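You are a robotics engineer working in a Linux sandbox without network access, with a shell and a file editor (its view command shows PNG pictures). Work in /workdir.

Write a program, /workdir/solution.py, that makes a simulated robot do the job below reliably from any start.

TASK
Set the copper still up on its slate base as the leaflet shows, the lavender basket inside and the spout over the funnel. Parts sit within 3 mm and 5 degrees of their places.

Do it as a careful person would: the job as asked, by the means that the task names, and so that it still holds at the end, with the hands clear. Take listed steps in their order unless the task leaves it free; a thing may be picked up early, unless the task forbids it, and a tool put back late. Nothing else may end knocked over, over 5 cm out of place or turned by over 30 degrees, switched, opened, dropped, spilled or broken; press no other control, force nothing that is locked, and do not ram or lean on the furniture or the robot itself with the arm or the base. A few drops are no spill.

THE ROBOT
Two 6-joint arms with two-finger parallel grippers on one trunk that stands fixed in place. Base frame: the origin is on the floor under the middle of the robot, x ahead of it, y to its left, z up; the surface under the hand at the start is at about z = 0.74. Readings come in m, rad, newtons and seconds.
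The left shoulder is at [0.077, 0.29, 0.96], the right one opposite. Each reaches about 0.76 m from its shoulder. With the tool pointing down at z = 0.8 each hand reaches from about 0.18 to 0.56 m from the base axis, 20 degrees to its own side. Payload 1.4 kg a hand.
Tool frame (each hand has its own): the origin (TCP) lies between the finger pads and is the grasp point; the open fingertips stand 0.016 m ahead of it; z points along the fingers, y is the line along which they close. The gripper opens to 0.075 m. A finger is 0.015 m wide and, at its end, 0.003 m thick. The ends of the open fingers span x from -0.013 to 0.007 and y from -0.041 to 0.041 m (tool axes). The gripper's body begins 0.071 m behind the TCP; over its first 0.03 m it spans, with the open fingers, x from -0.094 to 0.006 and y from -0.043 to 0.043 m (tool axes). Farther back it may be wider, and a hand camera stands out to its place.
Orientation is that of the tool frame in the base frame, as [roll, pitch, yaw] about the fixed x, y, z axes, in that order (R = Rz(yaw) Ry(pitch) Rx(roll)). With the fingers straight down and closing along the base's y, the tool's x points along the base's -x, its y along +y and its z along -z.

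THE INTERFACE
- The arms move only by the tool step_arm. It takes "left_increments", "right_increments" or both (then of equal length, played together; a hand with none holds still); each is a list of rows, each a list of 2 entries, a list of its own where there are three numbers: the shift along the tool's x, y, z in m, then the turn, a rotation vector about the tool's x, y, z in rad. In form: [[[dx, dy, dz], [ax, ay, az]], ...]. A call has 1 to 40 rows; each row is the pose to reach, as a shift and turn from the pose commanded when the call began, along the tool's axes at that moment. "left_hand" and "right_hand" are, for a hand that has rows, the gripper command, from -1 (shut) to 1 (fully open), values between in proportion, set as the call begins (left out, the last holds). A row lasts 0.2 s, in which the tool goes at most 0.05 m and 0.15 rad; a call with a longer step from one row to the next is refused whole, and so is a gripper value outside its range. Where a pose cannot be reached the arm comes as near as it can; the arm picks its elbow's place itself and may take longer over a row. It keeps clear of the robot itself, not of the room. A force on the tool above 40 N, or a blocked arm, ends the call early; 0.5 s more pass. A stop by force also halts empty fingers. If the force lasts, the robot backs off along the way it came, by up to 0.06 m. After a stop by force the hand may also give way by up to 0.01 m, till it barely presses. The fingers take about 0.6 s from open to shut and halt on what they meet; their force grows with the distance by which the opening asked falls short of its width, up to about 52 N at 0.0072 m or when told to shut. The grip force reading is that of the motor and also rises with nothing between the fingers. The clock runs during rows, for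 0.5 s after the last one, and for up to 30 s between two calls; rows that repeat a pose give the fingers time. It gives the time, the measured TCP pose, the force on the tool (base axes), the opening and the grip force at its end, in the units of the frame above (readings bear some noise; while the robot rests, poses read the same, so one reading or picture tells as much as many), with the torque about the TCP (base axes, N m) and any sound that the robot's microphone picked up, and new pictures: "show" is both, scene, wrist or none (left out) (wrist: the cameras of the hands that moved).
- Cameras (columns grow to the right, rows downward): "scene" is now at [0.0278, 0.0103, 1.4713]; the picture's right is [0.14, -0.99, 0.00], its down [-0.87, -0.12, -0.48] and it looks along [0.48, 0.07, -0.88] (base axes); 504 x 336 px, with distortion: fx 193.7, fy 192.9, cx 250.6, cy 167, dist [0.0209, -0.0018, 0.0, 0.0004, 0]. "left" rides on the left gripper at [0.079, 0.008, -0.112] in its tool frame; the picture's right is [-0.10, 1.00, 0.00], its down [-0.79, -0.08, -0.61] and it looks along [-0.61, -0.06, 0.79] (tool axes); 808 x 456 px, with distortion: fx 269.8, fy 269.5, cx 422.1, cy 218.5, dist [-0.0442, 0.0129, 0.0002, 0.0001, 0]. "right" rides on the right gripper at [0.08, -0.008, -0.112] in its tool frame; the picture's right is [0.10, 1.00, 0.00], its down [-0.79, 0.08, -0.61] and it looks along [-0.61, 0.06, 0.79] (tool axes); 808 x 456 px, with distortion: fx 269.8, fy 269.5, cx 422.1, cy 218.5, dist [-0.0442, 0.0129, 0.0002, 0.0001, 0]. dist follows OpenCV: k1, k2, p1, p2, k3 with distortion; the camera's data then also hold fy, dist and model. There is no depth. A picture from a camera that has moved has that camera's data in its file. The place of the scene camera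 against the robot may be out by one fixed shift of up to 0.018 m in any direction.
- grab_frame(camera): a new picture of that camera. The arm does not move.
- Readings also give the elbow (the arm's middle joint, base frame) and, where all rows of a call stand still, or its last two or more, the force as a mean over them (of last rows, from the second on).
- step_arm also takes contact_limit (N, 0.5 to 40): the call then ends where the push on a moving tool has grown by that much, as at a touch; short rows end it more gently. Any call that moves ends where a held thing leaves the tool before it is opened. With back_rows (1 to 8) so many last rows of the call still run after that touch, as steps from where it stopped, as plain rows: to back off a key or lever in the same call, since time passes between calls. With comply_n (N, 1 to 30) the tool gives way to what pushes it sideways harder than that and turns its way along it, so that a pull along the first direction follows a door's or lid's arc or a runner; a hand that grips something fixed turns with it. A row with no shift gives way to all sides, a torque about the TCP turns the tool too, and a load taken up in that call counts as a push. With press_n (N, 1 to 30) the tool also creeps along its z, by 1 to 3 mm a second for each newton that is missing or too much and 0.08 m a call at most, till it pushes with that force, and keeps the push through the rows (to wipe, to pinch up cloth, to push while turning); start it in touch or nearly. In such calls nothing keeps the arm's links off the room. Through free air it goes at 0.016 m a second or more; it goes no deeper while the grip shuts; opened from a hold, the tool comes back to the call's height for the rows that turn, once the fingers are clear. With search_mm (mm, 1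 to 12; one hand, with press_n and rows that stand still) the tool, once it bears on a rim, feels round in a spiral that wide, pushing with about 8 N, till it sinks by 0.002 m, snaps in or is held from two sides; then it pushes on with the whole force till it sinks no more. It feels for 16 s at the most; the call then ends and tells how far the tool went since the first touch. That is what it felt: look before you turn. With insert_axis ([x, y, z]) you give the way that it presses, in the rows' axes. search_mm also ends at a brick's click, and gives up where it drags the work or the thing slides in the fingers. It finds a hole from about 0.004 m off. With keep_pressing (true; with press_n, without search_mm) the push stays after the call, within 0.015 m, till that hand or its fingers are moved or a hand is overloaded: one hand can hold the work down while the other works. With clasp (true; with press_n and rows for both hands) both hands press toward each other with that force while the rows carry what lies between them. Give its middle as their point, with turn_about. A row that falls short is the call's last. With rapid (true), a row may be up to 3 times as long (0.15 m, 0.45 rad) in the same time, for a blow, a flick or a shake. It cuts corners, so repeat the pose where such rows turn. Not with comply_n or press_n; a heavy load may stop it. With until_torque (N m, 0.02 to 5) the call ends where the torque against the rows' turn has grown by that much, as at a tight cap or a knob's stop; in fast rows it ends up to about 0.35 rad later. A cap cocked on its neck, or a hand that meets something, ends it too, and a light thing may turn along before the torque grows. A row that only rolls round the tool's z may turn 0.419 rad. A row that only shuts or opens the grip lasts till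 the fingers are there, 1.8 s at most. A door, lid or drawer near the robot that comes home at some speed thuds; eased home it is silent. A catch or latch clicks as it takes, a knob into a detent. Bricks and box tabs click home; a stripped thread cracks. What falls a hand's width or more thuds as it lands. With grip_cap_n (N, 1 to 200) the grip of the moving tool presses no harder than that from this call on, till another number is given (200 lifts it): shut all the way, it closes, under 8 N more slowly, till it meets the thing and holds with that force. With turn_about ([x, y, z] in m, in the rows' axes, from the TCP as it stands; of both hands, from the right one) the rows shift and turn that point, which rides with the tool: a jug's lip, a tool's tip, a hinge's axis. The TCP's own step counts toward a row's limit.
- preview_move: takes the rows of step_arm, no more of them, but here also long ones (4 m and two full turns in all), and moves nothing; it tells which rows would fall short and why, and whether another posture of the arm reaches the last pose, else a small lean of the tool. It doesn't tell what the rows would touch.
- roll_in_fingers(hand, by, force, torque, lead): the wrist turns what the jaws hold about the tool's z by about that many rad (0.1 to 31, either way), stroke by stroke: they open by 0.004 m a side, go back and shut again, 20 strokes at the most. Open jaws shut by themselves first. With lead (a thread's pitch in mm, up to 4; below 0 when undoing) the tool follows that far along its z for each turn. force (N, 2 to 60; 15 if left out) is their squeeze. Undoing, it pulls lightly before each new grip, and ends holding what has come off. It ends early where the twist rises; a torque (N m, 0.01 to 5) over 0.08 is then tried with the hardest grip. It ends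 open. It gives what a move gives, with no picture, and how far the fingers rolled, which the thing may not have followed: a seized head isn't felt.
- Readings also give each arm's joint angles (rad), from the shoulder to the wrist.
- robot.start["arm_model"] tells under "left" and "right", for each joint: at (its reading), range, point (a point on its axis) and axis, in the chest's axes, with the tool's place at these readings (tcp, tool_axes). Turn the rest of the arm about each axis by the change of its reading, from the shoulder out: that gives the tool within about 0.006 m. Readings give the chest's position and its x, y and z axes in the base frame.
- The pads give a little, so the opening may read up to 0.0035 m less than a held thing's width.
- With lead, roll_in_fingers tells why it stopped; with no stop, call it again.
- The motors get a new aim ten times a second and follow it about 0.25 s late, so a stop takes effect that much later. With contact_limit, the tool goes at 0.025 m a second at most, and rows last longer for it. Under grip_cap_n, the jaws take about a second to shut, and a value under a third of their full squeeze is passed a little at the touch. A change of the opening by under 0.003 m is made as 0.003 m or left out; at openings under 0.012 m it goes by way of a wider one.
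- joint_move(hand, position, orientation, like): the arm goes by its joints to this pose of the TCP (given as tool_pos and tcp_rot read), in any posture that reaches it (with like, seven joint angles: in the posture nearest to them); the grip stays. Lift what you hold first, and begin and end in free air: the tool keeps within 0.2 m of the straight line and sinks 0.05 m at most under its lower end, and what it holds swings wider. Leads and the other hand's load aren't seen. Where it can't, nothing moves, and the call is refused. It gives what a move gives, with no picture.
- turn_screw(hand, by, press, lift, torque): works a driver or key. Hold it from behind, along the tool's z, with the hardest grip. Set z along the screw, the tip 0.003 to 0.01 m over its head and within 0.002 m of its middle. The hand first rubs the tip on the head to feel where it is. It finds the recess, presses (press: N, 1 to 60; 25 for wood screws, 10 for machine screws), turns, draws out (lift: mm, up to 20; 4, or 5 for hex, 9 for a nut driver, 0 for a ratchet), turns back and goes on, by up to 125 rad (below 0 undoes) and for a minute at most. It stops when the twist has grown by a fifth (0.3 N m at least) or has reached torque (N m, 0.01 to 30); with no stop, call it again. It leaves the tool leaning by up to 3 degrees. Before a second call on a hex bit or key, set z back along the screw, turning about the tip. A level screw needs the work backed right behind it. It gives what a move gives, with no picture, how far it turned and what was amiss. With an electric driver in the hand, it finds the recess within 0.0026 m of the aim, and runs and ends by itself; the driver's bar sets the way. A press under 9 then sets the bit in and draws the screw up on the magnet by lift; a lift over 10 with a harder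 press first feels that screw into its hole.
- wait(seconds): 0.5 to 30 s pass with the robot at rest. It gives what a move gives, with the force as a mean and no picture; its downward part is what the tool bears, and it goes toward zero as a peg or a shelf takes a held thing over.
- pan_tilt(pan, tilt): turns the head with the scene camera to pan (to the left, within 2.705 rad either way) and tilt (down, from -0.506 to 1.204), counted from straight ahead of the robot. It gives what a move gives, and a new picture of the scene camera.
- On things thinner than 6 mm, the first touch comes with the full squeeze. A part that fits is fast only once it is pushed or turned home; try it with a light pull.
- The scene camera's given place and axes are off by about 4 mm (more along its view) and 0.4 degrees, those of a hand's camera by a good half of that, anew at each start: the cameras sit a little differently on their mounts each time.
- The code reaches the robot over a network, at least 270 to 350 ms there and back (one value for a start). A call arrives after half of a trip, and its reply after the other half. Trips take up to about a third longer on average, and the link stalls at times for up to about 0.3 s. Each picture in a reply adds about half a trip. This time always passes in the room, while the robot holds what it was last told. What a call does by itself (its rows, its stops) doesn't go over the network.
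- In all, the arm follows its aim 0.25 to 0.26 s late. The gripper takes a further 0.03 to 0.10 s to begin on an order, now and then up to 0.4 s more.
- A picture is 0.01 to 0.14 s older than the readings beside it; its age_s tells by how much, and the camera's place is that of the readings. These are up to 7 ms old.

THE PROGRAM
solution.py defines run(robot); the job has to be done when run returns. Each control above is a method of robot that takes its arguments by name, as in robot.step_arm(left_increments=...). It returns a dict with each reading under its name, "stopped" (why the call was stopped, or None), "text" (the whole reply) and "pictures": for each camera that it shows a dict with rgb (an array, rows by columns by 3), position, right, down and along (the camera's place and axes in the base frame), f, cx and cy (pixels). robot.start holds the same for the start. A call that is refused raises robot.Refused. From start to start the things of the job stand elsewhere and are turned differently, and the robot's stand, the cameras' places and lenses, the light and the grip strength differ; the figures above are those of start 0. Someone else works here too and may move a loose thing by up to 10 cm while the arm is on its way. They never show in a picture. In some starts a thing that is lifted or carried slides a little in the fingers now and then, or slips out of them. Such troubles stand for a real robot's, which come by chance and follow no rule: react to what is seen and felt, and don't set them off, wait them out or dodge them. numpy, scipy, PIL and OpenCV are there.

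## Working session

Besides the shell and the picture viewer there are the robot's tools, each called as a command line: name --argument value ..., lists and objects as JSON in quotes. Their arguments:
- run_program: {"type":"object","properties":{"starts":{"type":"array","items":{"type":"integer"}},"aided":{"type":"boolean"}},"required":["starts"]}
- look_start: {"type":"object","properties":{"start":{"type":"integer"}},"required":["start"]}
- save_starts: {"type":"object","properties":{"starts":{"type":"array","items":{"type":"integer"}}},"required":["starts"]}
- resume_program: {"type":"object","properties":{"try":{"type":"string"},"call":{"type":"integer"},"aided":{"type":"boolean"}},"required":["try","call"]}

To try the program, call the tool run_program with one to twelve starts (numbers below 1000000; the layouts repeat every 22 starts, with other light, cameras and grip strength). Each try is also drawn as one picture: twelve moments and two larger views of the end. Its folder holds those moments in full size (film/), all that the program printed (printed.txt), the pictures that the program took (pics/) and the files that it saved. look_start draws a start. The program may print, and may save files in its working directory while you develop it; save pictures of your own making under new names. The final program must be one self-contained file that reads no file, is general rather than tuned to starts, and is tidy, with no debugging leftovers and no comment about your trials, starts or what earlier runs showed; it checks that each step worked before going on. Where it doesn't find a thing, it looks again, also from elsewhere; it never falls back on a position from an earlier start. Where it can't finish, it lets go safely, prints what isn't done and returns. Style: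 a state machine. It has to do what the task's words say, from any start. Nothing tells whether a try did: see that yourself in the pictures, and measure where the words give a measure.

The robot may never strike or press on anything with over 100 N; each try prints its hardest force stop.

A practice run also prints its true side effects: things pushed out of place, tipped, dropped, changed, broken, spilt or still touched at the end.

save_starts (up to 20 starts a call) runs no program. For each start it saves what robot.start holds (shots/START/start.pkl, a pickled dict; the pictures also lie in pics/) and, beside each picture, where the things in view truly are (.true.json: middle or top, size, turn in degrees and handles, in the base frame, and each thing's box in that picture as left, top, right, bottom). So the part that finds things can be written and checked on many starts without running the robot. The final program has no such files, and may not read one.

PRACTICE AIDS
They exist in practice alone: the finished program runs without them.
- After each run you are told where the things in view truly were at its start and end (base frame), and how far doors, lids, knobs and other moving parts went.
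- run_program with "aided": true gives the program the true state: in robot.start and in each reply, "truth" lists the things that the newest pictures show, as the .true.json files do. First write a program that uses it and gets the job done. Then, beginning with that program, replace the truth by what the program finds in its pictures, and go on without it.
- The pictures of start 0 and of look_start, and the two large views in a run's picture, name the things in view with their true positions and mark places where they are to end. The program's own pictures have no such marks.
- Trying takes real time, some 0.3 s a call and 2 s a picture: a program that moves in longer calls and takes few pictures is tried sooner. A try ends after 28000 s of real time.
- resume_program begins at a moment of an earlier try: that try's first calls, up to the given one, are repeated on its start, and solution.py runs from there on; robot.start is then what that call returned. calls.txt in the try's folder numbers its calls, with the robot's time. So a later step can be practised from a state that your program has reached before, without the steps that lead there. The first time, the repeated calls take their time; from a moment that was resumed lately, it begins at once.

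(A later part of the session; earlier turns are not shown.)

```bash
cd /workdir && cat src/65* src/70*
```

```text
# ---------------------------------------------------------------- grasps and moves

SPINS = np.arange(0, 360, 15) * DEG
FINGERTIP = np.array([-1.5, 0, 14.8]) * MM
TIP_CORNERS = np.array([(-8, 0, 16), (7, 0, 16)]) * MM
FULL_GAP = 75 * MM
STANDOFF = 38 * MM
GRASP = np.dtype([("tool", float, (4, 4)), ("point", float, 3), ("width", float), ("gap", float), ("cost", float),
                  ("kind", int)])
Move = collections.namedtuple("Move", "cost hand grasp goal onto")


def back(distance):
    return shift(z=-distance)


def band(frames, width, depths, tilts, cost=0.0, square=0, rooms=(9, 5)):
    """Grasps across a width (mm), closing along the y of each frame; the tips pass its origin by a depth.

    They lean from its z by the tilts (degrees); those that lean by `square` are the surest.
    """
    rows = []
    for depth, tilt, room in itertools.product(depths, tilts, rooms):
        row = np.zeros(len(frames), GRASP)
        row["tool"] = frames @ pose(rot_y(np.pi - tilt * DEG)) @ shift(*depth * MM * Z - FINGERTIP)
        row["point"], row["width"], row["gap"] = frames[:, :3, 3], width * MM, min((width + 2 * room) * MM, FULL_GAP)
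        row["cost"] = cost + ((abs(tilt) - square) / 30) ** 2 + (max(depths) - depth) / 2
        rows.append(row)
    return rows


def around(z, width, depths, cost=0.0, most=100, shoulder=0, **options):
    """Grasps across a part's axis at a height, raised till the fingertips shut above a shoulder."""
    rows = band(shift(z=z * MM) @ pose(rot_z(SPINS)), width, depths, range(-most, most + 1, 10), cost, **options)
    for row in rows:
        row["tool"][:, 2, 3] += max(shoulder * MM - apply(row["tool"][0], TIP_CORNERS)[:, 2].min(), 0)
    return rows


def hoop(radius, z):
    return [row for side in (1, -1) for row in band(
        pose(rot_z(SPINS)) @ pose(rot_z(side * np.pi / 2), (radius * MM, 0, z * MM)), 4.1, (10,), range(-40, 41, 10))]


def along_pipe():
    slope, rows = np.arctan2(19.1, 133), []
    for x, half in itertools.product((42, 62, 88, 114), (0, SPINS[1] / 2)):
        frames = pose(rot_y(np.pi / 2 + slope), (x * MM, 0, (25 - (x - 7) * np.tan(slope)) * MM)) @ pose(rot_z(SPINS + half))
        rows += band(frames, 12, (9, 6.5, 4), (-115, -90, -65, 65, 90, 115), ((x - 62) / 40) ** 2, 90, (9, 5, 3))
    for x, z in ((0, 2.5), (140, -22.5)):
        rows += band(shift(x * MM, 0, z * MM) @ pose(rot_z(SPINS)), 20.6, (6,), range(-140, 141, 20), 14, 90)
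    return rows


def along_thermometer():
    return [row for z, width, cost in ((45, 11.8, 0), (54, 11.8, 2), (20, 18.4, 4))
            for row in around(z, width, (5, 3.5), cost, 140, square=60, rooms=(9, 5, 3))]


def around_pot():
    """Grasps of the neck; those cost more at which the hand's camera can't tell where the spout points."""
    rows = around(79, 23, (10, 6))
    for row in rows:
        row["cost"] += 6 * ~shows_spout((row["tool"] @ MOUNT["left"])[:, :3, 3])
    return rows


BANDS = {"burner": lambda: around(17, 49.8, (4.5, 3)), "wide stand": lambda: hoop(48.15, 53.5),
         "boiler": lambda: around(70, 57.6, (6, 3), shoulder=63.5), "basket": lambda: around(50.5, 13.8, (7, 5)),
         "dome": lambda: around(73.5, 23, (7.5, 5), shoulder=66.8), "flask": lambda: around(23, 44, (8, 6)) + around(49, 23, (5,), 1),
         "funnel": lambda: around(29.5, 40.4, (7, 5)), "tall stand": lambda: hoop(38.15, 83.5),
         "pot": around_pot, "pipe": along_pipe, "thermometer": along_thermometer}


def tightness(clearance, usual, least):
    return np.where(clearance > least, np.square(usual / np.maximum(clearance, least)), np.inf)


@functools.cache
def grasps(name):
    """A table of grasps with a column for each spin. Those of one kind differ only in depth and opening."""
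    table = np.array(BANDS[name]())
    tools, distance = table["tool"].reshape(-1, 4, 4), MESHES[name].distance

    def finger_room(gaps, shifts):
        fingers, radii = finger_points(gaps.ravel())
        return np.min([(distance(apply(tools @ shift(x * MM, 0, z * MM), fingers)) - radii).min(1) for x, z in shifts], 0)

    cost = tightness(finger_room(table["gap"], ((0, 0), (0, -8), (0, -16))), 3.5 * MM, 1.2 * MM)
    cost += tightness((distance(apply(tools, HAND_SPHERES[:, :3])) - HAND_SPHERES[:, 3]).min(1), 6 * MM, 2 * MM)
    if "stand" not in name:  # the fingers should not meet a wider piece of the part as they shut
        cost += 10 * (finger_room(table["width"] + 4 * MM, ((-2, 1), (2, 1))) < 1.2 * MM)
    table["cost"] += cost.reshape(table.shape)
    places = np.column_stack([tools[:, :3, :3].reshape(-1, 9), table["point"].reshape(-1, 3)]).round(3) + 0.0
    table["kind"] = np.unique(places, axis=0, return_inverse=True)[1].reshape(table.shape)
    return table[np.isfinite(table["cost"]).any(1)]


def alike_spins(name):
    """Which spins of a grasp are the same by the part's symmetry."""
    period = 1 if name in ROUND else len(SPINS) // 4 if "stand" in name else len(SPINS)
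    return np.subtract.outer(np.arange(len(SPINS)), np.arange(len(SPINS))) % period == 0


def above_table(tools, gaps):
    fingers, radii = finger_points(gaps, FINGER_SPHERES[::4])
    return (((apply(tools, fingers)[..., 2] - radii).min(-1) > TABLE_Z)
            & ((apply(tools, HAND_SPHERES[:, :3])[..., 2] - HAND_SPHERES[:, 3]).min(-1) > TABLE_Z))


class Planner:
    """Chooses hand and grasp. Where one grasp can't serve both ends, the part goes by the table or the other hand."""

    STOPOVER_COST = 8.0
    BRUSH = 2 * MM  # by which a finger may, for want of a better grasp, give way to what stands beside a part

    def __init__(self, world, room):
        self.world, self.room = world, room
        self.random = np.random.default_rng(0)
        self.mishaps = {hand: [] for hand in HANDS}

    def strain(self, hand, tools):
        """The cost of reaching tool poses, with the ways to them and up from them, and of earlier mishaps there."""
        stops = (tools, tools @ back(STANDOFF), shift(z=50 * MM) @ tools)
        margin = np.min([self.world.arms[hand].solve(M)[1] for M in stops], 0)
        cost = np.where(margin > 0.05, np.square(np.maximum(0.3 - margin, 0) / 0.12), np.inf)
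        for M in self.mishaps[hand]:
            cost += 8 * np.exp(-np.square((tools - M)[..., :3, :] / (0.7, 0.7, 0.7, 0.04)).sum((-1, -2)))
        return cost

    def rate(self, hand, name, M, table):
        """For each grasp of a table, the cost of holding the part so at the pose M."""
        tools = M @ table["tool"]
        cost = np.where(np.isfinite(table["cost"]) & above_table(tools, table["gap"]), self.strain(hand, tools), np.inf)
        cost += 6 * behind_deck((tools @ back(STANDOFF) @ MOUNT[hand])[..., :3, 3], tools[..., :3, 3])
        least = np.full(cost.shape + (3,), np.inf)
        for rise, retreat in ((0, 0), (0, 15 * MM), (0, STANDOFF), (25 * MM, 0), (50 * MM, 0)):
            left = np.isfinite(cost) & (least[..., 1] > -self.BRUSH) & (least[..., 2] > 0)
            if left.any():
                stops = shift(z=rise) @ tools[left] @ back(retreat)
                least[left] = np.minimum(least[left], self.room.clearances(hand, stops, table["gap"][left], [name]))
        brushing = np.where(least[..., 1] > -self.BRUSH, 24 - 8 * np.minimum(least[..., 1] / MM, 1), np.inf)
        return (cost + tightness(least[..., 0] + 2 * MM, 4 * MM, 2.5 * MM) + tightness(least[..., 2], 12 * MM, 2 * MM)
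                + np.minimum(tightness(least[..., 1], 4 * MM, 0.5 * MM), brushing))

    def direct(self, hand, name, seat, pick, put):
        table, solve = grasps(name), self.world.arms[hand].solve
        q0, q1 = (solve(M @ table["tool"])[0] for M in (self.world.things[name].pose, seat))
        cost = (table["cost"] + pick)[:, :, None] + put[:, None] + np.where(alike_spins(name), 0, np.inf)
        cost += 0.3 * np.abs(q0[:, :, None] - q1[:, None])[..., 3:].sum(-1)
        kind, i, j = np.unravel_index(cost.argmin(), cost.shape)
        return Move(cost[kind, i, j], hand, table[kind, i], seat @ pose(rot_z(SPINS[j] - SPINS[i])), "seat")

    @contextlib.contextmanager
    def built_up_to(self, step):
        """Imagines the parts before a step of the leaflet in their seats."""
        things = self.world.things
        loose = {name: things[name].pose for name in list(SEATS)[:list(SEATS).index(step)]}
        for name in loose:
            things[name].pose = things["base"].pose @ SEATS[name].pose
        try:
            yield
        finally:
            for name, M in loose.items():
                things[name].pose = M

    def time_to_fetch(self, name):
        """The step before which a part has to be brought out, as the still would be in the way later; or None."""
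        def cost(step):
            """The mean of the three best grasps at a step; a missing one counts as a poor one."""
            with self.built_up_to(step), self.room.arms_parked():
                costs = np.min([table["cost"] + self.rate(hand, name, M, table) for hand in HANDS], 0).ravel()
            return np.r_[np.minimum(costs[cheapest(costs, 3, table["kind"].ravel())], 40), 20, 20, 20][:3].mean() + 20 * np.isinf(costs).all()

        table, M = grasps(name), self.world.things[name].pose
        steps, at_its_turn = list(SEATS)[:list(SEATS).index(name)], cost(name)
        if at_its_turn < self.STOPOVER_COST or not steps:
            return None
        costs = np.array([cost(step) for step in steps])
        return steps[np.flatnonzero(costs <= costs.min() + 1)[-1]] if costs.min() < at_its_turn - self.STOPOVER_COST else None

    def choose(self, name, seat, ways, giver=None):
        """The best next move of a part onto its seat, the table or into the air; or None."""
        hands = [hand for hand in HANDS if hand != giver]
        table, M = grasps(name), self.world.things[name].pose
        with self.room.arms_parked(hands):
            picks = {hand: self.rate(hand, name, M, table) for hand in hands}
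        with self.built_up_to(name), self.room.arms_parked():
            puts = {hand: self.rate(hand, name, seat, table) for hand in HANDS}
        moves = [self.direct(hand, name, seat, picks[hand], puts[hand]) for hand in hands if "seat" in ways]
        if all(move.cost > 2 * self.STOPOVER_COST for move in moves):
            firsts = {hand: (table["cost"] + picks[hand]).ravel() for hand in hands}
            seconds = {hand: (table["cost"] + np.where(alike_spins(name), puts[hand][:, None], np.inf).min(-1)).ravel()
                       for hand in HANDS}
            handed_on = {hand: np.minimum(cost, table["cost"].ravel() + 3 * self.STOPOVER_COST) for hand, cost in seconds.items()}
            for onto, poses, costs in self.stopovers(name):
                if onto in ways and len(poses):
                    rest = handed_on if (name, onto) == ("pipe", "table") else seconds
                    with self.room.arms_parked():
                        moves += self.by_way_of(name, onto, poses, costs, firsts, rest)
        return min((move for move in moves if np.isfinite(move.cost)), key=lambda move: move.cost, default=None)

    def stopovers(self, name):
        """Sets of poses, each alike but for place and yaw, in which a part can wait for a new grasp; with costs."""
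        mesh, random = MESHES[name], self.random
        rests = [("table", roll, TABLE_Z) for roll in resting_rolls(name)[:2 if name in ("pipe", "funnel") else 1]]
        if name == "pipe":
            rests += [("table", 72 * DEG, TABLE_Z), ("table", -72 * DEG, TABLE_Z)]
            rests += itertools.product(["air"], np.array([0, 30, -30, 60, -60]) * DEG, (0.85, 0.94))
        for onto, roll, height in rests:
            x, y, yaw = random.uniform((0.2, -0.4, 0), (0.58, 0.5, 2 * np.pi), (3000 if onto == "table" else 600, 3)).T
            poses = pose(rot_z(yaw), np.column_stack([x, y, 0 * x])) @ lying(mesh, rot_x(roll), height)
            points = apply(poses, mesh.spheres[::3, :3])
            free = self.room.distances(points, 0, [name]).min(1)
            if onto == "table":
                free = np.minimum(free, (points[..., :2] - (self.room.near_edge, self.room.right_edge)).min((1, 2)))
            cost = tightness(free, 35 * MM, 15 * MM)
            chosen = cheapest(cost + random.uniform(0, 6, len(cost)), 400)
            yield onto, poses[chosen], cost[chosen]

    def by_way_of(self, name, onto, poses, costs, firsts, seconds):
        """Moves to the best of some stopover poses, each with the cost of the whole way to the seat."""
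        table, moves = grasps(name).ravel(), []
        level = above_table(poses[0] @ table["tool"], table["gap"])
        for giver, taker in itertools.product(firsts, seconds):
            a, b = (cheapest(np.where(level, cost, np.inf), 70, table["kind"]) for cost in (firsts[giver], seconds[taker]))
            if not len(a) or not len(b) or (onto == "air" and giver == taker):
                continue
            first = costs[:, None] + firsts[giver][a] + self.strain(giver, poses[:, None] @ table["tool"][a])
            second = seconds[taker][b] + self.strain(taker, poses[:, None] @ table["tool"][b])
            crowding = hands_crowding(table[a], table[b]) if onto == "air" else np.zeros((len(a), len(b)))
            second = (np.float32(second)[:, None] + np.float32(crowding)).min(-1)
            k, i = np.unravel_index(cheapest((first + second).ravel(), 120), first.shape)
            if not len(k):
                continue
            first = costs[k] + firsts[giver][a[i]] + self.rate(giver, name, poses[k], table[a[i]])
            for n in cheapest(first + second[k, i], 5, k):
                M, grasp, parked = poses[k[n]], table[a[i[n]]], dict(self.room.bodies)
                if onto == "air":
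                    self.room.set_arm(giver, M @ grasp["tool"], grasp["gap"])
                with self.built_up_to(name):
                    rest = (seconds[taker][b] + self.rate(taker, name, M, table[b])).min()
                self.room.bodies = parked
                moves.append(Move(first[n] + rest + self.STOPOVER_COST, giver, grasp, M, onto))
        return moves

    def outlet(self, hand, name, grasp, goal, onto):
        """Where a held part can go with the grasp as it now is: its goal, a like seat, else the table; or None."""
        options = [] if goal is None else [(onto, goal[None], 0.0)]
        if onto == "seat":
            options.append((onto, goal @ pose(rot_z(SPINS[alike_spins(name)[0]])), 3.0))
        for way, poses, costs in itertools.chain(options, (entry for entry in self.stopovers(name) if entry[0] == "table")):
            costs = costs + self.rate(hand, name, poses, np.repeat(grasp[None], len(poses)))
            if np.isfinite(costs).any():
                return Move(costs.min(), hand, grasp, poses[costs.argmin()], way)
        return None

    def lookout(self, hand, places, weights, gap, load, earlier, across):
        """The worth of a hand's best free view of some weighted places, and the tool's pose for it.

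        It is away from earlier views, and looks across a direction unless that is zero.
        """
        yaw, pitch, roll, distance = self.random.uniform((-2.2, -0.2, -1.9, 0.08), (2.2, 1.1, 1.9, 0.3), (1500, 4)).T
        targets = places[self.random.choice(len(places), len(yaw), p=weights / weights.sum())]
        tools = pose(pointing_down(yaw, pitch, roll), targets) @ pose(p=-distance[:, None] * Z)
        tools = np.concatenate([PARK[hand][None], tools[self.world.arms[hand].solve(tools)[1] > 0.15]])
        cameras = tools @ MOUNT[hand]
        worth = sharpness(cameras, places) * weights * (1.1 - np.square(unit(places - cameras[:, None, :3, 3]) @ across)) ** 2
        worth /= 1 + tightness(self.room.clearances(hand, tools, gap, load=load, rough=True).min(1), 20 * MM, 30 * MM)[:, None]
        for view in earlier:
            worth *= 1 - np.exp(-np.square((cameras[:, :3, 3] - view.eye) / 0.12).sum(1, keepdims=True))
        best = np.r_[0, np.argsort(-worth.sum(1))[:20]]
        worth = [worth[k] @ in_sight(cameras[k, :3, 3], places, self.world.obstacles()) for k in best]
        return max(worth), tools[best[np.argmax(worth)]]


def sharpness(cameras, places):
    """From 0 to 1: how well hand cameras at poses show each of some places."""
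    x, y, z = np.moveaxis(apply(inverse(cameras), places), -1, 0)
    framed = (np.abs(x) < 1.3 * z) & (np.abs(y) < 0.72 * z) & ((y < -0.12 * z) | (np.abs(x) > 0.7 * z))
    return framed * np.minimum(0.2 ** 2 / (x * x + y * y + z * z), 1)


def cheapest(costs, count, kinds=None):
    """The indices of the lowest finite costs, only one of each kind."""
    order = np.argsort(costs, kind="stable")
    if kinds is not None:
        order = order[np.sort(np.unique(kinds[order], return_index=True)[1])]
    return order[np.isfinite(costs[order])][:count]


def hands_crowding(firsts, seconds):
    """The cost of two hands holding one part at once, for each pair of grasps."""
    def spheres(table):
        fingers, radii = finger_points(table["gap"], FINGER_SPHERES[::6])
        solid = np.vstack([HAND_SPHERES[:32:2], HAND_SPHERES[32:], (*-HAND, 50 * MM)])
        return np.concatenate([apply(table["tool"], fingers), apply(table["tool"], solid[:, :3])], 1), np.r_[radii, solid[:, 3]]

    (a, radii), (b, _) = spheres(firsts), spheres(seconds)
    gaps = [(cdist(b.reshape(-1, 3), one) - radii).min(1).reshape(b.shape[:2]) - radii for one in a]
    return tightness(np.min(gaps, -1), 25 * MM, 10 * MM)


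# ---------------------------------------------------------------- the leaflet

def on_base(ring, height, yaw=0):
    return pose(rot_z(yaw * DEG), (ring * MM, 0, height * MM))


Seat = collections.namedtuple("Seat", "pose support depth cover")
SEATS = {  # in the leaflet's order: the pose on the base, what carries the part, how deep it enters, and what goes over it
    "burner": Seat(on_base(WIDE_RING, 18), "base", 8 * MM, "wide stand"),
    "wide stand": Seat(on_base(WIDE_RING, 18, 45), "base", 8 * MM, "boiler"),
    "boiler": Seat(on_base(WIDE_RING, 70), "wide stand", 8 * MM, "basket"),
    "basket": Seat(on_base(WIDE_RING, 113.3), "boiler", 34 * MM, "dome"),
    "dome": Seat(on_base(WIDE_RING, 132), "boiler", 16 * MM, "pipe"),
    "flask": Seat(on_base(SMALL_RING, 18), "base", 8 * MM, "funnel"),
    "funnel": Seat(on_base(SMALL_RING, 59.6), "flask", 13.5 * MM, "pot"),
    "tall stand": Seat(on_base(MIDDLE_RING, 18, 45), "base", 8 * MM, "pot"),
    "pot": Seat(on_base(MIDDLE_RING, 100), "tall stand", 8 * MM, "pipe"),
    "pipe": Seat(on_base(WIDE_RING, 215), "dome", 13 * MM, "thermometer"),
    "thermometer": Seat(on_base(WIDE_RING, 241), "pipe", 14 * MM, None)}
# ---------------------------------------------------------------- moving an arm

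class Trouble(Exception):
    """A step did not go as planned."""


class Arm:
    """Drives one arm by true tool poses, and makes up for the lag of its soft joints."""

    LONGEST_STEP, LOADED_STEP, WIDEST_TURN, MOST_ROWS = 0.04, 0.024, 0.12, 40
    FRICTION = np.array([1.7, 5.6, 3.2, 2.6, 2.2, 3.0]) * 1e-3  # rad by which each joint trails its motion
    GIVE = np.array([12.5, 12.5, 12.5, 55, 50, 50]) * 1e-3  # rad per N m
    REVERSAL, MOST_BIAS = 0.006, np.repeat([8 * MM, 0.03], 3)

    def __init__(self, robot, room, hand):
        self.robot, self.room, self.world, self.hand = robot, room, room.world, hand
        self.calibration = self.world.arms[hand]
        self.command = tool_pose(robot.start, hand)
        self.drag, self.bias = np.zeros((2, 6))
        self.read(robot.start)

    def read(self, reply):
        self.q = solve_joints(self.hand, tool_pose(reply, self.hand))[0]
        self.gap = reply[self.hand + "_finger_gap"]
        self.picture = reply["pictures"].get(self.hand)
        self.refresh()

    def refresh(self):
        thing = self.held()
        self.calibration.payload = () if thing is None else ((6, MASS[thing.name], apply(thing.pose, thing.mesh.mass_centre)),)
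        self.tool = self.calibration.frames(self.q, self.calibration.play)[-1]
        self.world.tools[self.hand] = self.tool
        self.room.set_arm(self.hand, self.tool, self.gap, self.load())

    def held(self):
        return next((thing for thing in self.world.things.values() if thing.holder == self.hand), None)

    def load(self):
        thing = self.held()
        if thing is None:
            return None
        return np.column_stack([apply(thing.pose, thing.mesh.spheres[:, :3]), thing.mesh.spheres[:, 3]])

    def view(self):
        return View(self.calibration, self.picture, self.q, self.gap)

    def send(self, poses, picture=False, gap=None):
        """Plays commanded poses, one to a row."""
        options = {} if gap is None else {self.hand + "_hand": float(np.clip(2 * gap / FULL_GAP - 1, -1, 1))}
        for first in range(0, len(poses), self.MOST_ROWS):
            part = poses[first:first + self.MOST_ROWS]
            rows = [[M[:3, 3].tolist(), turn_vector(M[:3, :3]).tolist()] for M in inverse(self.command) @ part]
            if picture and first + len(part) == len(poses):
                options["show"] = "wrist"
            try:
                reply = self.robot.step_arm(**{self.hand + "_increments": rows}, **options)
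            except self.robot.Refused as refusal:
                raise Trouble(f"a move was refused: {refusal}") from None
            self.read(reply)
            halt = reply["stopped"] or next((reply[key] for key in reply if "out of reach" in key), None)
            self.command = tool_pose(reply, self.hand) if halt else part[-1]
            if halt:
                self.drag, self.bias = np.zeros((2, 6))
                raise Trouble(f"the {self.hand} arm was halted: {halt}")

    def play(self, joints, steps, rest, **options):
        """Goes through commanded joint angles, at most a step's length in each row, and rests there."""
        joints = np.vstack([solve_joints(self.hand, self.command)[0], np.clip(joints, JOINT_LOW + 0.01, JOINT_HIGH - 0.01)])
        fine = np.arange(4 * len(joints) - 3) / 4
        joints, steps = interpolate(fine, np.arange(len(joints)), joints), np.repeat(steps * np.ones(len(joints) - 1), 4)
        poses = forward(self.hand, joints)
        moves = inverse(poses[:-1]) @ poses[1:]
        rows = np.maximum(np.linalg.norm(moves[:, :3, 3], axis=1) / steps,
                          np.linalg.norm(turn_vector(moves[:, :3, :3]), axis=1) / self.WIDEST_TURN)
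        clock = np.r_[0, np.cumsum(rows + 1e-9)]
        ticks = np.r_[np.linspace(0, clock[-1], int(clock[-1]) + 2)[1:], [clock[-1]] * rest]
        self.send(forward(self.hand, interpolate(ticks, clock, joints)), **options)

    def follow(self, tools, steps, rest=1, free=True, **options):
        """Goes through true tool poses. The commands lead by the expected lag; a free move improves its estimate."""
        last, commands = self.q, []
        for q in map(self.calibration.joints_for, tools):
            self.drag += (np.sign(q - last) - self.drag) * (1 - np.exp(-np.abs(q - last) / self.REVERSAL))
            self.bias *= np.exp(-np.abs(q - last).max() / 0.3)
            sag = self.GIVE * weight_torques(link_frames(self.hand, q), self.calibration.payload)
            commands.append(nudged(forward(self.hand, q + self.FRICTION * self.drag - sag), self.bias))
            last = q
        self.play(solve_joints(self.hand, np.array(commands))[0], steps, rest, **options)
        if free:
            miss = offset(forward(self.hand, self.q), forward(self.hand, last))
            self.bias = np.clip(self.bias + 0.6 * miss, -self.MOST_BIAS, self.MOST_BIAS)

    def line(self, goal, step=10 * MM, start=None, **options):
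        """Goes straight to a tool pose; by way of a start, if one is given."""
        first = self.tool if start is None else start
        way = offset(first, goal)
        shares = np.linspace(0, 1, int(np.linalg.norm(way[:3]) / 0.01) + 2)[start is None:]
        self.follow([nudged(first, share * way) for share in shares], step, **options)

    def miss(self, goal, points):
        """How far points of the tool frame are from where they would be at a pose."""
        return apply(self.tool, points) - apply(goal, points)

    def error(self, goal, points=np.zeros(3)):
        """One length for the miss of some points, whose height counts half, and for the turn."""
        swing = np.linalg.norm(offset(self.tool, goal)[3:])
        return max(np.linalg.norm(self.miss(goal, points) * (1, 1, 0.5), axis=-1).max(), 0.05 * swing)

    def home_in(self, goal, tolerance, points, tries):
        """Corrects till some points of the tool frame are near enough to their places."""
        for _ in range(tries):
            if self.error(goal, points) > tolerance:
                self.line(goal)

    def travel(self, goal, gap=None, skip=(), picture=False):
        """Goes to a tool pose on a path that is clear of all known things."""
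        path = self.room.path(self.hand, self.tool, goal, max(self.gap, gap or 0), self.load(), skip)
        if path is None:
            raise Trouble(f"the {self.hand} arm finds no free way")
        tools, clearance = path
        longest = self.LONGEST_STEP if self.held() is None else self.LOADED_STEP
        steps = np.clip(0.9 * ndimage.minimum_filter1d(clearance, 3), 12 * MM, longest)
        self.follow(tools[1:], steps[1:], rest=2, gap=gap, picture=picture)

    def swing(self, goal, picture=False):
        """Goes by the joints to a pose of the readings, high above the table."""
        self.play([solve_joints(self.hand, goal)[0]], self.LONGEST_STEP, 2, picture=picture)

    def stay(self, **options):
        self.send(self.command[None], **options)

    def grip(self, gap):
        self.stay(gap=gap)

    def relax(self):
        """Takes the command back to where the arm is, so that it presses on nothing."""
        self.play([self.q], self.LONGEST_STEP, 0)
        self.drag, self.bias = np.zeros((2, 6))

    def parked(self):
        return self.error(PARK[self.hand]) < 0.02

    def park(self):
        if not self.parked():
            self.travel(PARK[self.hand])


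def interpolate(at, places, rows):
    return np.column_stack([np.interp(at, places, column) for column in np.transpose(rows)])
```

```bash
cd /workdir && cat src/00* src/30* ; cat dev/harness.py; cat mk fk lg
```

```text
"""Sets up the copper still on its slate base, in the order of the leaflet.

The hand cameras fit known outlines of the parts; the same fit calibrates the soft arms.
A state machine then takes each part through look, plan, pick, carry, seat and check.
"""
import collections
import contextlib
import functools
import itertools

import cv2
import numpy as np
from scipy import linalg, ndimage, sparse
from scipy.spatial import cKDTree
from scipy.spatial.distance import cdist
from scipy.spatial.transform import Rotation

MM = 0.001
DEG = np.pi / 180
TABLE_Z = 0.74
DECK_FRONT, DECK_TOP = 0.1566, 0.855
HANDS = ("left", "right")
X, Y, Z = np.eye(3)


# ---------------------------------------------------------------- poses

def turn(vector):
    return cv2.Rodrigues(np.asarray(vector, float))[0]


def turn_vector(R):
    return Rotation.from_matrix(R).as_rotvec()


def rot(axis, angle):
    """Turns about the x, y or z axis (0, 1, 2), one for each angle."""
    i, j = (axis + 1) % 3, (axis + 2) % 3
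    R = np.zeros(np.shape(angle) + (3, 3))
    R[..., axis, axis] = 1
    R[..., i, i] = R[..., j, j] = np.cos(angle)
    R[..., j, i] = np.sin(angle)
    R[..., i, j] = -R[..., j, i]
    return R


rot_x, rot_y, rot_z = (functools.partial(rot, axis) for axis in range(3))


def pose(R=np.eye(3), p=(0, 0, 0)):
    M = np.zeros(np.broadcast_shapes(R.shape[:-2], np.shape(p)[:-1]) + (4, 4))
    M[..., :3, :3], M[..., :3, 3], M[..., 3, 3] = R, p, 1
    return M


def shift(x=0.0, y=0.0, z=0.0):
    return pose(p=(x, y, z))


def inverse(M):
    back = np.swapaxes(M[..., :3, :3], -1, -2)
    return pose(back, -(back @ M[..., :3, 3:])[..., 0])


def apply(M, points):
    """Points carried by one pose, or one set of points (k, 3) carried by each of many poses."""
    if M.ndim > 2:
        return points @ np.swapaxes(M[..., :3, :3], -1, -2) + M[..., None, :3, 3]
    return np.asarray(points) @ M[:3, :3].T + M[:3, 3]


def offset(A, B):
    """The shift and the turn vector, in the room's axes, that take the pose A to the pose B."""
    return np.r_[B[:3, 3] - A[:3, 3], turn_vector(B[:3, :3] @ A[:3, :3].T)]


def nudged(M, by):
    return pose(turn(by[3:]) @ M[:3, :3], M[:3, 3] + by[:3])


def unit(v):
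    return v / (np.linalg.norm(v, axis=-1, keepdims=True) + 1e-12)


def angle_between(a, b):
    return np.arccos(np.clip(unit(a) @ unit(b), -1, 1))


def wrap(a):
    return (a + np.pi) % (2 * np.pi) - np.pi


def heading(v):
    return np.arctan2(v[1], v[0])


def pointing_down(yaw=0.0, pitch=0.0, roll=0.0):
    """Tool axes with the fingers down, then leant by pitch towards the bearing yaw."""
    return rot_z(yaw) @ rot_y(np.pi - pitch) @ rot_z(roll)


# ---------------------------------------------------------------- shapes (mm)

FINGER_SECTIONS = (
    (-60, (6.1, 1.1), (8.8, 21.7), (-88.3, 25.7), -79.8), (-50, (5.6, 1.4), (9, 20.1), (-72.8, 23.7), -61.1),
    (-40, (5.4, 1.6), (8.7, 16.5), (-56.3, 18.8), -44.5), (-30, (5.4, 1.3), (8.7, 12.3), (-43.7, 14.9), -36.5),
    (-20, (5.6, 0.8), (8.5, 8.3), (-34.7, 10.5), -30.2), (-10, (5.8, 0.3), (8, 5.6), (-26.1, 6.9), -24.2),
    (0, (6.1, 0.1), (7.9, 4.1), (-17.3, 5.1), -17.7), (8, (6.1, -0.1), (7.7, 2.8), (-9.6, 3.7), -10.9),
    (14.8, (5.8, -0.1), (6.8, 2.1), (-3.4, 2.5), -4.5))
FINGERS = {side: Mesh(loft([[(x, side * y, z) for x, y in (a, b, c, (d, 0))][::side]
                            for z, a, b, c, d in FINGER_SECTIONS], "iron")) for side in (1, -1)}
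PALM = Mesh(box((-94, -44, -100), (10, 44, -60), "iron"))


def stand(radius, height):
    inner = radius - 4.1
    legs = [box((inner + 0.8, -8, 12), (radius - 0.7, 8, height - 12.5), "iron", pose(rot_z(k * 90 * DEG)))
            for k in range(4)]
    return Mesh(lathe((inner, 0, "iron"), (radius, 0), (radius, 12.5), (inner, 12.5), (inner, 0)),
                lathe((inner, height - 13, "iron"), (radius, height - 13), (radius, height), (inner + 1.1, height),
                      (inner, height - 1.5), (inner, height - 13)), *legs)


def ring(x, inner, outer):
    return lathe((inner, 18, "brass"), (outer, 18), (outer - 1.3, 26), (inner + 1.1, 26), (inner, 18), at=shift(x * MM))


def slab(length, width):
    corners = np.array([(-1, -1), (1, -1), (1, 1), (-1, 1)])
    return loft([[(*xy, z) for xy in corners * (length / 2 - bevel, width / 2 - bevel)]
                 for bevel, z in ((2, 0), (0, 2), (0, 16.6), (1.4, 18))], "slate")


def drilled(x):
    return lathe((0, 19, "hole"), (7, 19), (7, 20.1), (0, 20.1), sides=16, at=shift(x * MM))


WIDE_RING, MIDDLE_RING, SMALL_RING = -92.5, 47.5, 119.6
PEG = ((0, -13, "brass"), (3, -13), (5, -9), (5, 0), (10.4, 0), (10.4, 5))
HOLES = (2.5, 62.5, 132.5)
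MESHES = {
    "base": Mesh(slab(315.4, 130.1),
                 ring(WIDE_RING, 26.9, 44.4), ring(MIDDLE_RING, 25.6, 34.4), ring(SMALL_RING, 23.8, 28.6)),
    "burner": Mesh(lathe((0, 0, "brass"), (24, 0), (25, 1.5), (25, 21.7), (20, 27.8), (7, 30), (7, 38),
                         (3.1, 38, "white"), (3.1, 44), (0, 44))),
    "wide stand": stand(50.2, 60),
    "boiler": Mesh(lathe((0, 0, "copper"), (44.2, 0), (44.2, 8), (50.9, 8), (53.8, 15.7), (55, 29.8), (52, 44),
                         (44, 55), (34.5, 60), (34.5, 62), (28.8, 62), (28.8, 77), (25.6, 77, "inside"),
                         (25.6, 20), (0, 20))),
    "basket": Mesh(lathe((0, 0, "steel"), (21.6, 0), (23.9, 3.3), (23.9, 33.7), (28, 33.7), (28, 35.8),
                         (23.4, 35.8, "lavender"), (3.9, 40.2, "brass"), (3.9, 44.8), (6.9, 44.8), (6.9, 56.8),
                         (5, 59), (0, 59))),
    "dome": Mesh(lathe((0, 40, "inside"), (31, 30), (31, 0, "copper"), (34, 0), (34, 16.8), (40, 24), (42, 32.8),
                       (39, 43), (28, 53), (11.5, 63), (11.5, 83), (8.7, 83, "inside"), (6.8, 77), (6.8, 60), (0, 60))),
    "flask": Mesh(lathe((0, 0, "glass"), (22, 0), (22.1, 8.8, "navy"), (22.1, 25.7, "glass"), (22, 30.7), (11.5, 43),
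                        (11.5, 55), (7.9, 55, "inside"), (7.9, 35), (0, 35))),
    "funnel": Mesh(lathe((2.8, 0, "white"), (4.2, 0), (6.1, 3.8), (6.1, 13.5), (11.5, 13.5), (20, 24.7), (20.2, 30.8, "navy"),
                         (20.3, 34), (18.3, 34, "white"), (18.4, 25.2), (3.9, 14.8, "inside"), (2.8, 0))),
    "tall stand": stand(40.2, 90),
    "pot": Mesh(lathe((0, 0, "copper"), (34, 0), (34, 8), (41, 8), (41, 65.8), (37.8, 65.8, "inside"),
                      (37.8, 15), (0, 15)),
                lathe((0, 50, "brass"), (11.5, 50), (11.5, 90), (8.6, 90, "inside"), (6.7, 84), (6.7, 70), (0, 70)),
                bent_tube((40, 23.5), (72.3, 18.5), (72.3, 6), 5, 3, "brass", 12)),
    "pipe": Mesh(lathe(*PEG, (9.5, 5), (9.5, 40), (6.3, 40, "inside"), (4.7, 36), (4.7, 20), (0, 20), sides=32),
                 bent_tube((7, 25), (140, 5.9), (140, -23), 13, 6, "copper"),
                 lathe(*PEG, (0, 5), sides=32, at=shift(140 * MM, 0, -25 * MM))),
    "thermometer": Mesh(lathe((0, 0, "steel"), (1.8, 0), (3.6, 4), (3.6, 14, "cork"), (9, 14), (9.4, 26),
                              (6, 26, "white"), (6, 58.8), (4, 62), (0, 62), sides=24)),
    "block": Mesh(box((-162.5, -24, 0), (162.5, 24, 20), "oak"), box((-157.5, -20, 20), (-117.5, 20, 45), "oak"),
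                  *map(drilled, HOLES)),
}
MASS = {"burner": 0.07, "wide stand": 0.19, "boiler": 0.33, "basket": 0.07, "dome": 0.12, "flask": 0.045, "funnel": 0.02,
        "tall stand": 0.19, "pot": 0.26, "pipe": 0.1, "thermometer": 0.02}


# ======== dev hooks (not in the final program)
import os, pickle, time, json, sys, traceback
np.set_printoptions(precision=1, suppress=True, linewidth=200)
_NAMES = {'slate still base':'base','spirit burner':'burner','wide iron stand':'wide stand','copper boiler':'boiler','lavender basket':'basket','onion dome':'dome','small glass flask':'flask','enamel funnel':'funnel','tall iron stand':'tall stand','cooling pot':'pot','swan neck pipe':'pipe','thermometer':'thermometer','drilled oak block':'block'}
_CFG = json.load(open('/workdir/tmp/cfg.json'))
class _Done(Exception): pass
class _Robot:
    def __init__(s, r): s.r, s.start, s.Refused, s.n, s.truth, s.last = r, r.start, r.Refused, 0, {}, r.start
    def __getattr__(s, k):
        def call(**kw):
            s.n += 1; rep = getattr(s.r, k)(**kw); s.last = rep
            extra = [l for l in rep.get('text', '').split('\n') if l.split(':')[0] not in s.start and l.strip() and 'mean' not in l and 'allow a turn' not in l]
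            if _CFG.get('full'): log('FULL', {k: v for k, v in rep.items() if k not in ('pictures', 'truth')}, kw)
            if extra: log('   TEXT', ' / '.join(extra)[:600])
            if s.n > _CFG.get('until', 9999): raise _Done
            for t in rep.get('truth', []):
                if t['name'] in _NAMES: s.truth[_NAMES[t['name']]] = dict(t, call=s.n)
            return rep
        return call
_S = ['']; _log = None; _R = None; _calls = []; _obs = [0]
def log(*a):
    print(*a, file=_log); _log.flush()
_send = Arm.send
def _send2(self, poses, picture=False, gap=None):
    q0, c0 = self.q.copy(), solve_joints(self.hand, self.command)[0]
    try: _send(self, poses, picture, gap)
    finally:
        r = _R.last; h = self.hand; t = self.held()
        _calls.append(dict(n=_R.n, h=h, q0=q0, c0=c0, cmd=solve_joints(h, poses)[0], q=self.q.copy(), held=t and t.name, com=apply(t.pose, t.mesh.mass_centre) if t else (0, 0, 0), free=getattr(self, 'free', None), state=_S[0], gap=self.gap, force=r[h + '_force'], by=[f.name for f in traceback.extract_stack()[-5:-1]]))
        log('   #%d %s rows %d lag(mrad) %s F %s gap %.1f' % (_R.n, h[0], len(poses), ((solve_joints(h, self.command)[0] - self.q) * 1e3).round().astype(int), np.round(r[h + '_force']).astype(int), self.gap * 1e3))
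Arm.send = _send2
_follow = Arm.follow
def _follow2(self, *a, **k):
    self.free = k.get('free', True)
    try: _follow(self, *a, **k)
    finally: self.free = None
Arm.follow = _follow2
_line = Arm.line
def _line2(self, goal, *a, **k):
    _line(self, goal, *a, **k); t = self.held()
    log('      miss', self.miss(goal, FINGERTIP if t is None else t.pose[:3, 3]) * 1e3, '%.1fdeg' % (np.linalg.norm(turn_vector(goal[:3, :3] @ self.tool[:3, :3].T)) / DEG))
Arm.line = _line2
_travel = Arm.travel
def _travel2(self, goal, *a, **k):
    _travel(self, goal, *a, **k); log('      miss [travel] %.1f' % (self.error(goal) * 1e3))
    if self.error(goal) > 3.5e-3: log('   FAR #%d %.1f' % (_R.n, self.error(goal) * 1e3))
Arm.travel = _travel2
_observe = Job.observe
def _bare(w):
    v, c, p, _ = w.snapshot(); n = len(w.first_covariance); return v, c[:n, :n], p, {}
def _observe2(self, arm, earlier=(), retake=True):
    before, tools, pic, gap = _bare(self.world), dict(self.world.tools), arm.picture, arm.gap
    c0 = {n: self.things[n].centre() for n in self.world.known()}; t0 = time.time()
    n0 = _R.n; v = _observe(self, arm, earlier, retake)
    if _R.n != n0: return v
    ok, jpg = cv2.imencode('.png', pic['rgb'])
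    pickle.dump(dict(hand=arm.hand, q=arm.q, gap=gap, pic=dict(pic, rgb=jpg), before=before, after=_bare(self.world), play=v.play, tools=tools, truth={k: t for k, t in _R.truth.items() if t['call'] == _R.n}, name=self.name), open('obs%04d.pkl' % _R.n, 'wb'))
    s = []
    for n in self.world.known():
        sh, c = self.world.support([v], n); d = np.linalg.norm(self.things[n].centre() - c0[n]) * 1e3
        if c >= 15 and (n == self.name or sh < .6 or d > 1): s.append('%s %.2f/%d d%.1f' % (n[:5], sh, c, d))
    log('   OBS #%d' % _R.n, '|'.join(s), 'play', v.play / DEG * 10, 'missing', list(self.missing), '%.1fs' % (time.time() - t0))
    return v
Job.observe = _observe2
def _state(job):
    d = {k: v for k, v in job.__dict__.items() if k not in ('world', 'things', 'room', 'planner', 'arms', 'move', 'last_view')}
    return dict(job=d, move=job.move and tuple(job.move), world=_bare(job.world), play={h: a.calibration.play for h, a in job.arms.items()}, cmd={h: a.command for h, a in job.arms.items()}, edges=(job.room.near_edge, job.room.right_edge), n=_R.n, giver=job.giver)
_set_clutter = Room.set_clutter
def _sc(self, H):
    np.save('clutter.npy', H); _set_clutter(self, H)
Room.set_clutter = _sc
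_enter = Job.enter
def _enter2(self, state):
    nm = _S[0] = state.__name__
    if nm not in ('survey', 'take_stock'): pickle.dump(dict(_state(self), state=nm), open('state%04d_%s.pkl' % (_R.n, nm), 'wb'))
    if nm == 'plan' and self.name == _CFG.get('stop'): return None
    m = self.move
    log('%s %s #%d t=%.0f real %.0f' % (nm.upper(), self.name, _R.n, _R.last['time_s'], time.time() - _T0), '' if nm != 'approach' else '%s %s cost %.1f lean %.0f/%.0f' % (m.hand, m.onto, m.cost, angle_between((self.part.pose @ m.grasp['tool'])[:3, 2], -Z) / DEG, angle_between((m.goal @ m.grasp['tool'])[:3, 2], -Z) / DEG))
    if nm == 'check' and self.part.pose is not None and m.onto == 'seat':
        off = inverse(self.place(self.name)) @ self.part.pose; c = self.part.mesh.centre * (self.name == 'pipe', 0, 1)
        log('   SITS', (apply(off, c) - c) * 1e3, 'tilt %.1f yaw %.1f' % (angle_between(off[:3, 2], Z) / DEG, heading(off[:3, 0]) / DEG))
    return _enter(self, state)
Job.enter = _enter2
_print = print
def print(*a, **k):
    if 'file' not in k and _log: _print('!!', *a, file=_log); a = ('#%d' % _R.n,) + tuple(str(x)[:150] for x in a)
    _print(*a, **k)
def run(robot):
    global _log, _R, _T0
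    _log = open('log.txt', 'w'); _R = _Robot(robot); _T0 = time.time(); job = Job(_R); state = job.survey
    if _CFG.get('resume'):
        s = pickle.load(open(_CFG['resume'], 'rb')); job.__dict__.update(s['job']); job.move = s['move'] and Move(*s['move']); job.world.restore((*s['world'][:3], {}))
        job.room.near_edge, job.room.right_edge = s['edges']; job.room.set_clutter(np.load(os.path.dirname(_CFG['resume']) + '/clutter.npy')); _R.n = s['n']
        for h, a in job.arms.items(): a.command = s['cmd'][h]; a.calibration.play = s['play'][h]; a.refresh()
        state = getattr(job, s['state']); job.last_view = type('V', (), dict(eye=np.zeros(3))); job.__dict__.pop('giver', 0)
        if s.get('giver'): v = job.world.steady = View.__new__(View); a = job.arms[s['giver']]; v.hand, v.tool, v.gap = a.hand, a.tool, a.gap
    try:
        while state is not None: state = job.enter(state)
        if 'truth' in _R.start:
            _R.pan_tilt(pan=0.0, tilt=1.0); T = _R.truth; b = T['base']; Mb = inverse(pose(rot_z(b['yaw'] * DEG), (*b['centre'][:2], .74))); s = []; bad = []
            for k in SEATS:
                if k not in T: continue
                c = MESHES[k].centre.copy(); c[2] = {'flask': .028, 'boiler': .038, 'dome': .041, 'basket': .029}.get(k, c[2]); per = 90 if 'stand' in k else 360
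                yaw = 0 if k in ROUND else (T[k]['yaw'] - b['yaw'] + per / 2) % per - per / 2
                e = (apply(Mb, np.array(T[k]['centre'])) - SEATS[k].pose[:3, 3] - rot_z(yaw * DEG) @ c) * 1e3
                s.append('%s(%.0f,%.0f,%.0f|%.0f,%d)' % (k[:4], *e, yaw, T[k]['tilt']))
                if np.linalg.norm(e) > 2.6 or abs(yaw) > 3 or T[k]['tilt'] > 3: bad.append(s[-1])
            log('TRUE', *s); _print('TRUE over 2.6mm/3deg:', *bad)
    except _Done: pass
    finally:
        pickle.dump(_calls, open('calls.pkl', 'wb')); pickle.dump(dict(_state(job), state='end'), open('end.pkl', 'wb')); log('END real %.0f' % (time.time() - _T0))
#!/bin/bash
# ./mk ['{"stop":..,"resume":..}']  -> solution.py with dev hooks
cd /workdir; python build.py; cat dev/sol.py dev/harness.py > solution.py; echo "${1:-{\}}" > tmp/cfg.json; python -m py_compile solution.py; cat tmp/cfg.json
#!/bin/bash
cd /workdir; python build.py; printf '%s\n' "$@" | xargs -P2 -n1 ./py dev/fake.py
#!/bin/bash
# ./lg RUN [from to] : condensed log
f=/workdir/runs/$1/log.txt
clean() { sed 's/ \/ stops so far: [0-9]*//' $f | grep -v "TEXT stops so far: [0-9]*$"; }
if [ -z "$2" ]; then clean | grep -v "rows\|miss \[" | grep -v "^PLAN\|^GRASP\|^LIFT\|^CARRY\|^LOWER\|^RELEASE\|^CHECK\|^RECOVER" | sed 's/ play.*missing//; s/ \[\] / /; s/ real [0-9]*//; s/ t=[0-9]*//; s/ [0-9.]*s$//' | awk '/^APPROACH/{printf "\n"} {gsub(/^ +/,""); gsub(/OBS /,""); gsub(/APPROACH /,""); printf "%s; ",$0}'; echo
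else clean | awk -v a=$2 -v b=$3 '{if(match($0,/#[0-9]+/)) n=substr($0,RSTART+1,RLENGTH-1)+0} n>=a&&n<=b' | sed 's/ play.*missing//; s/lag(mrad)//; s/ real [0-9]*//; s/  */ /g' | awk '/^ miss/{printf "%s",$0; next} {printf "\n%s",$0}' | cut -c1-190; echo; fi
```

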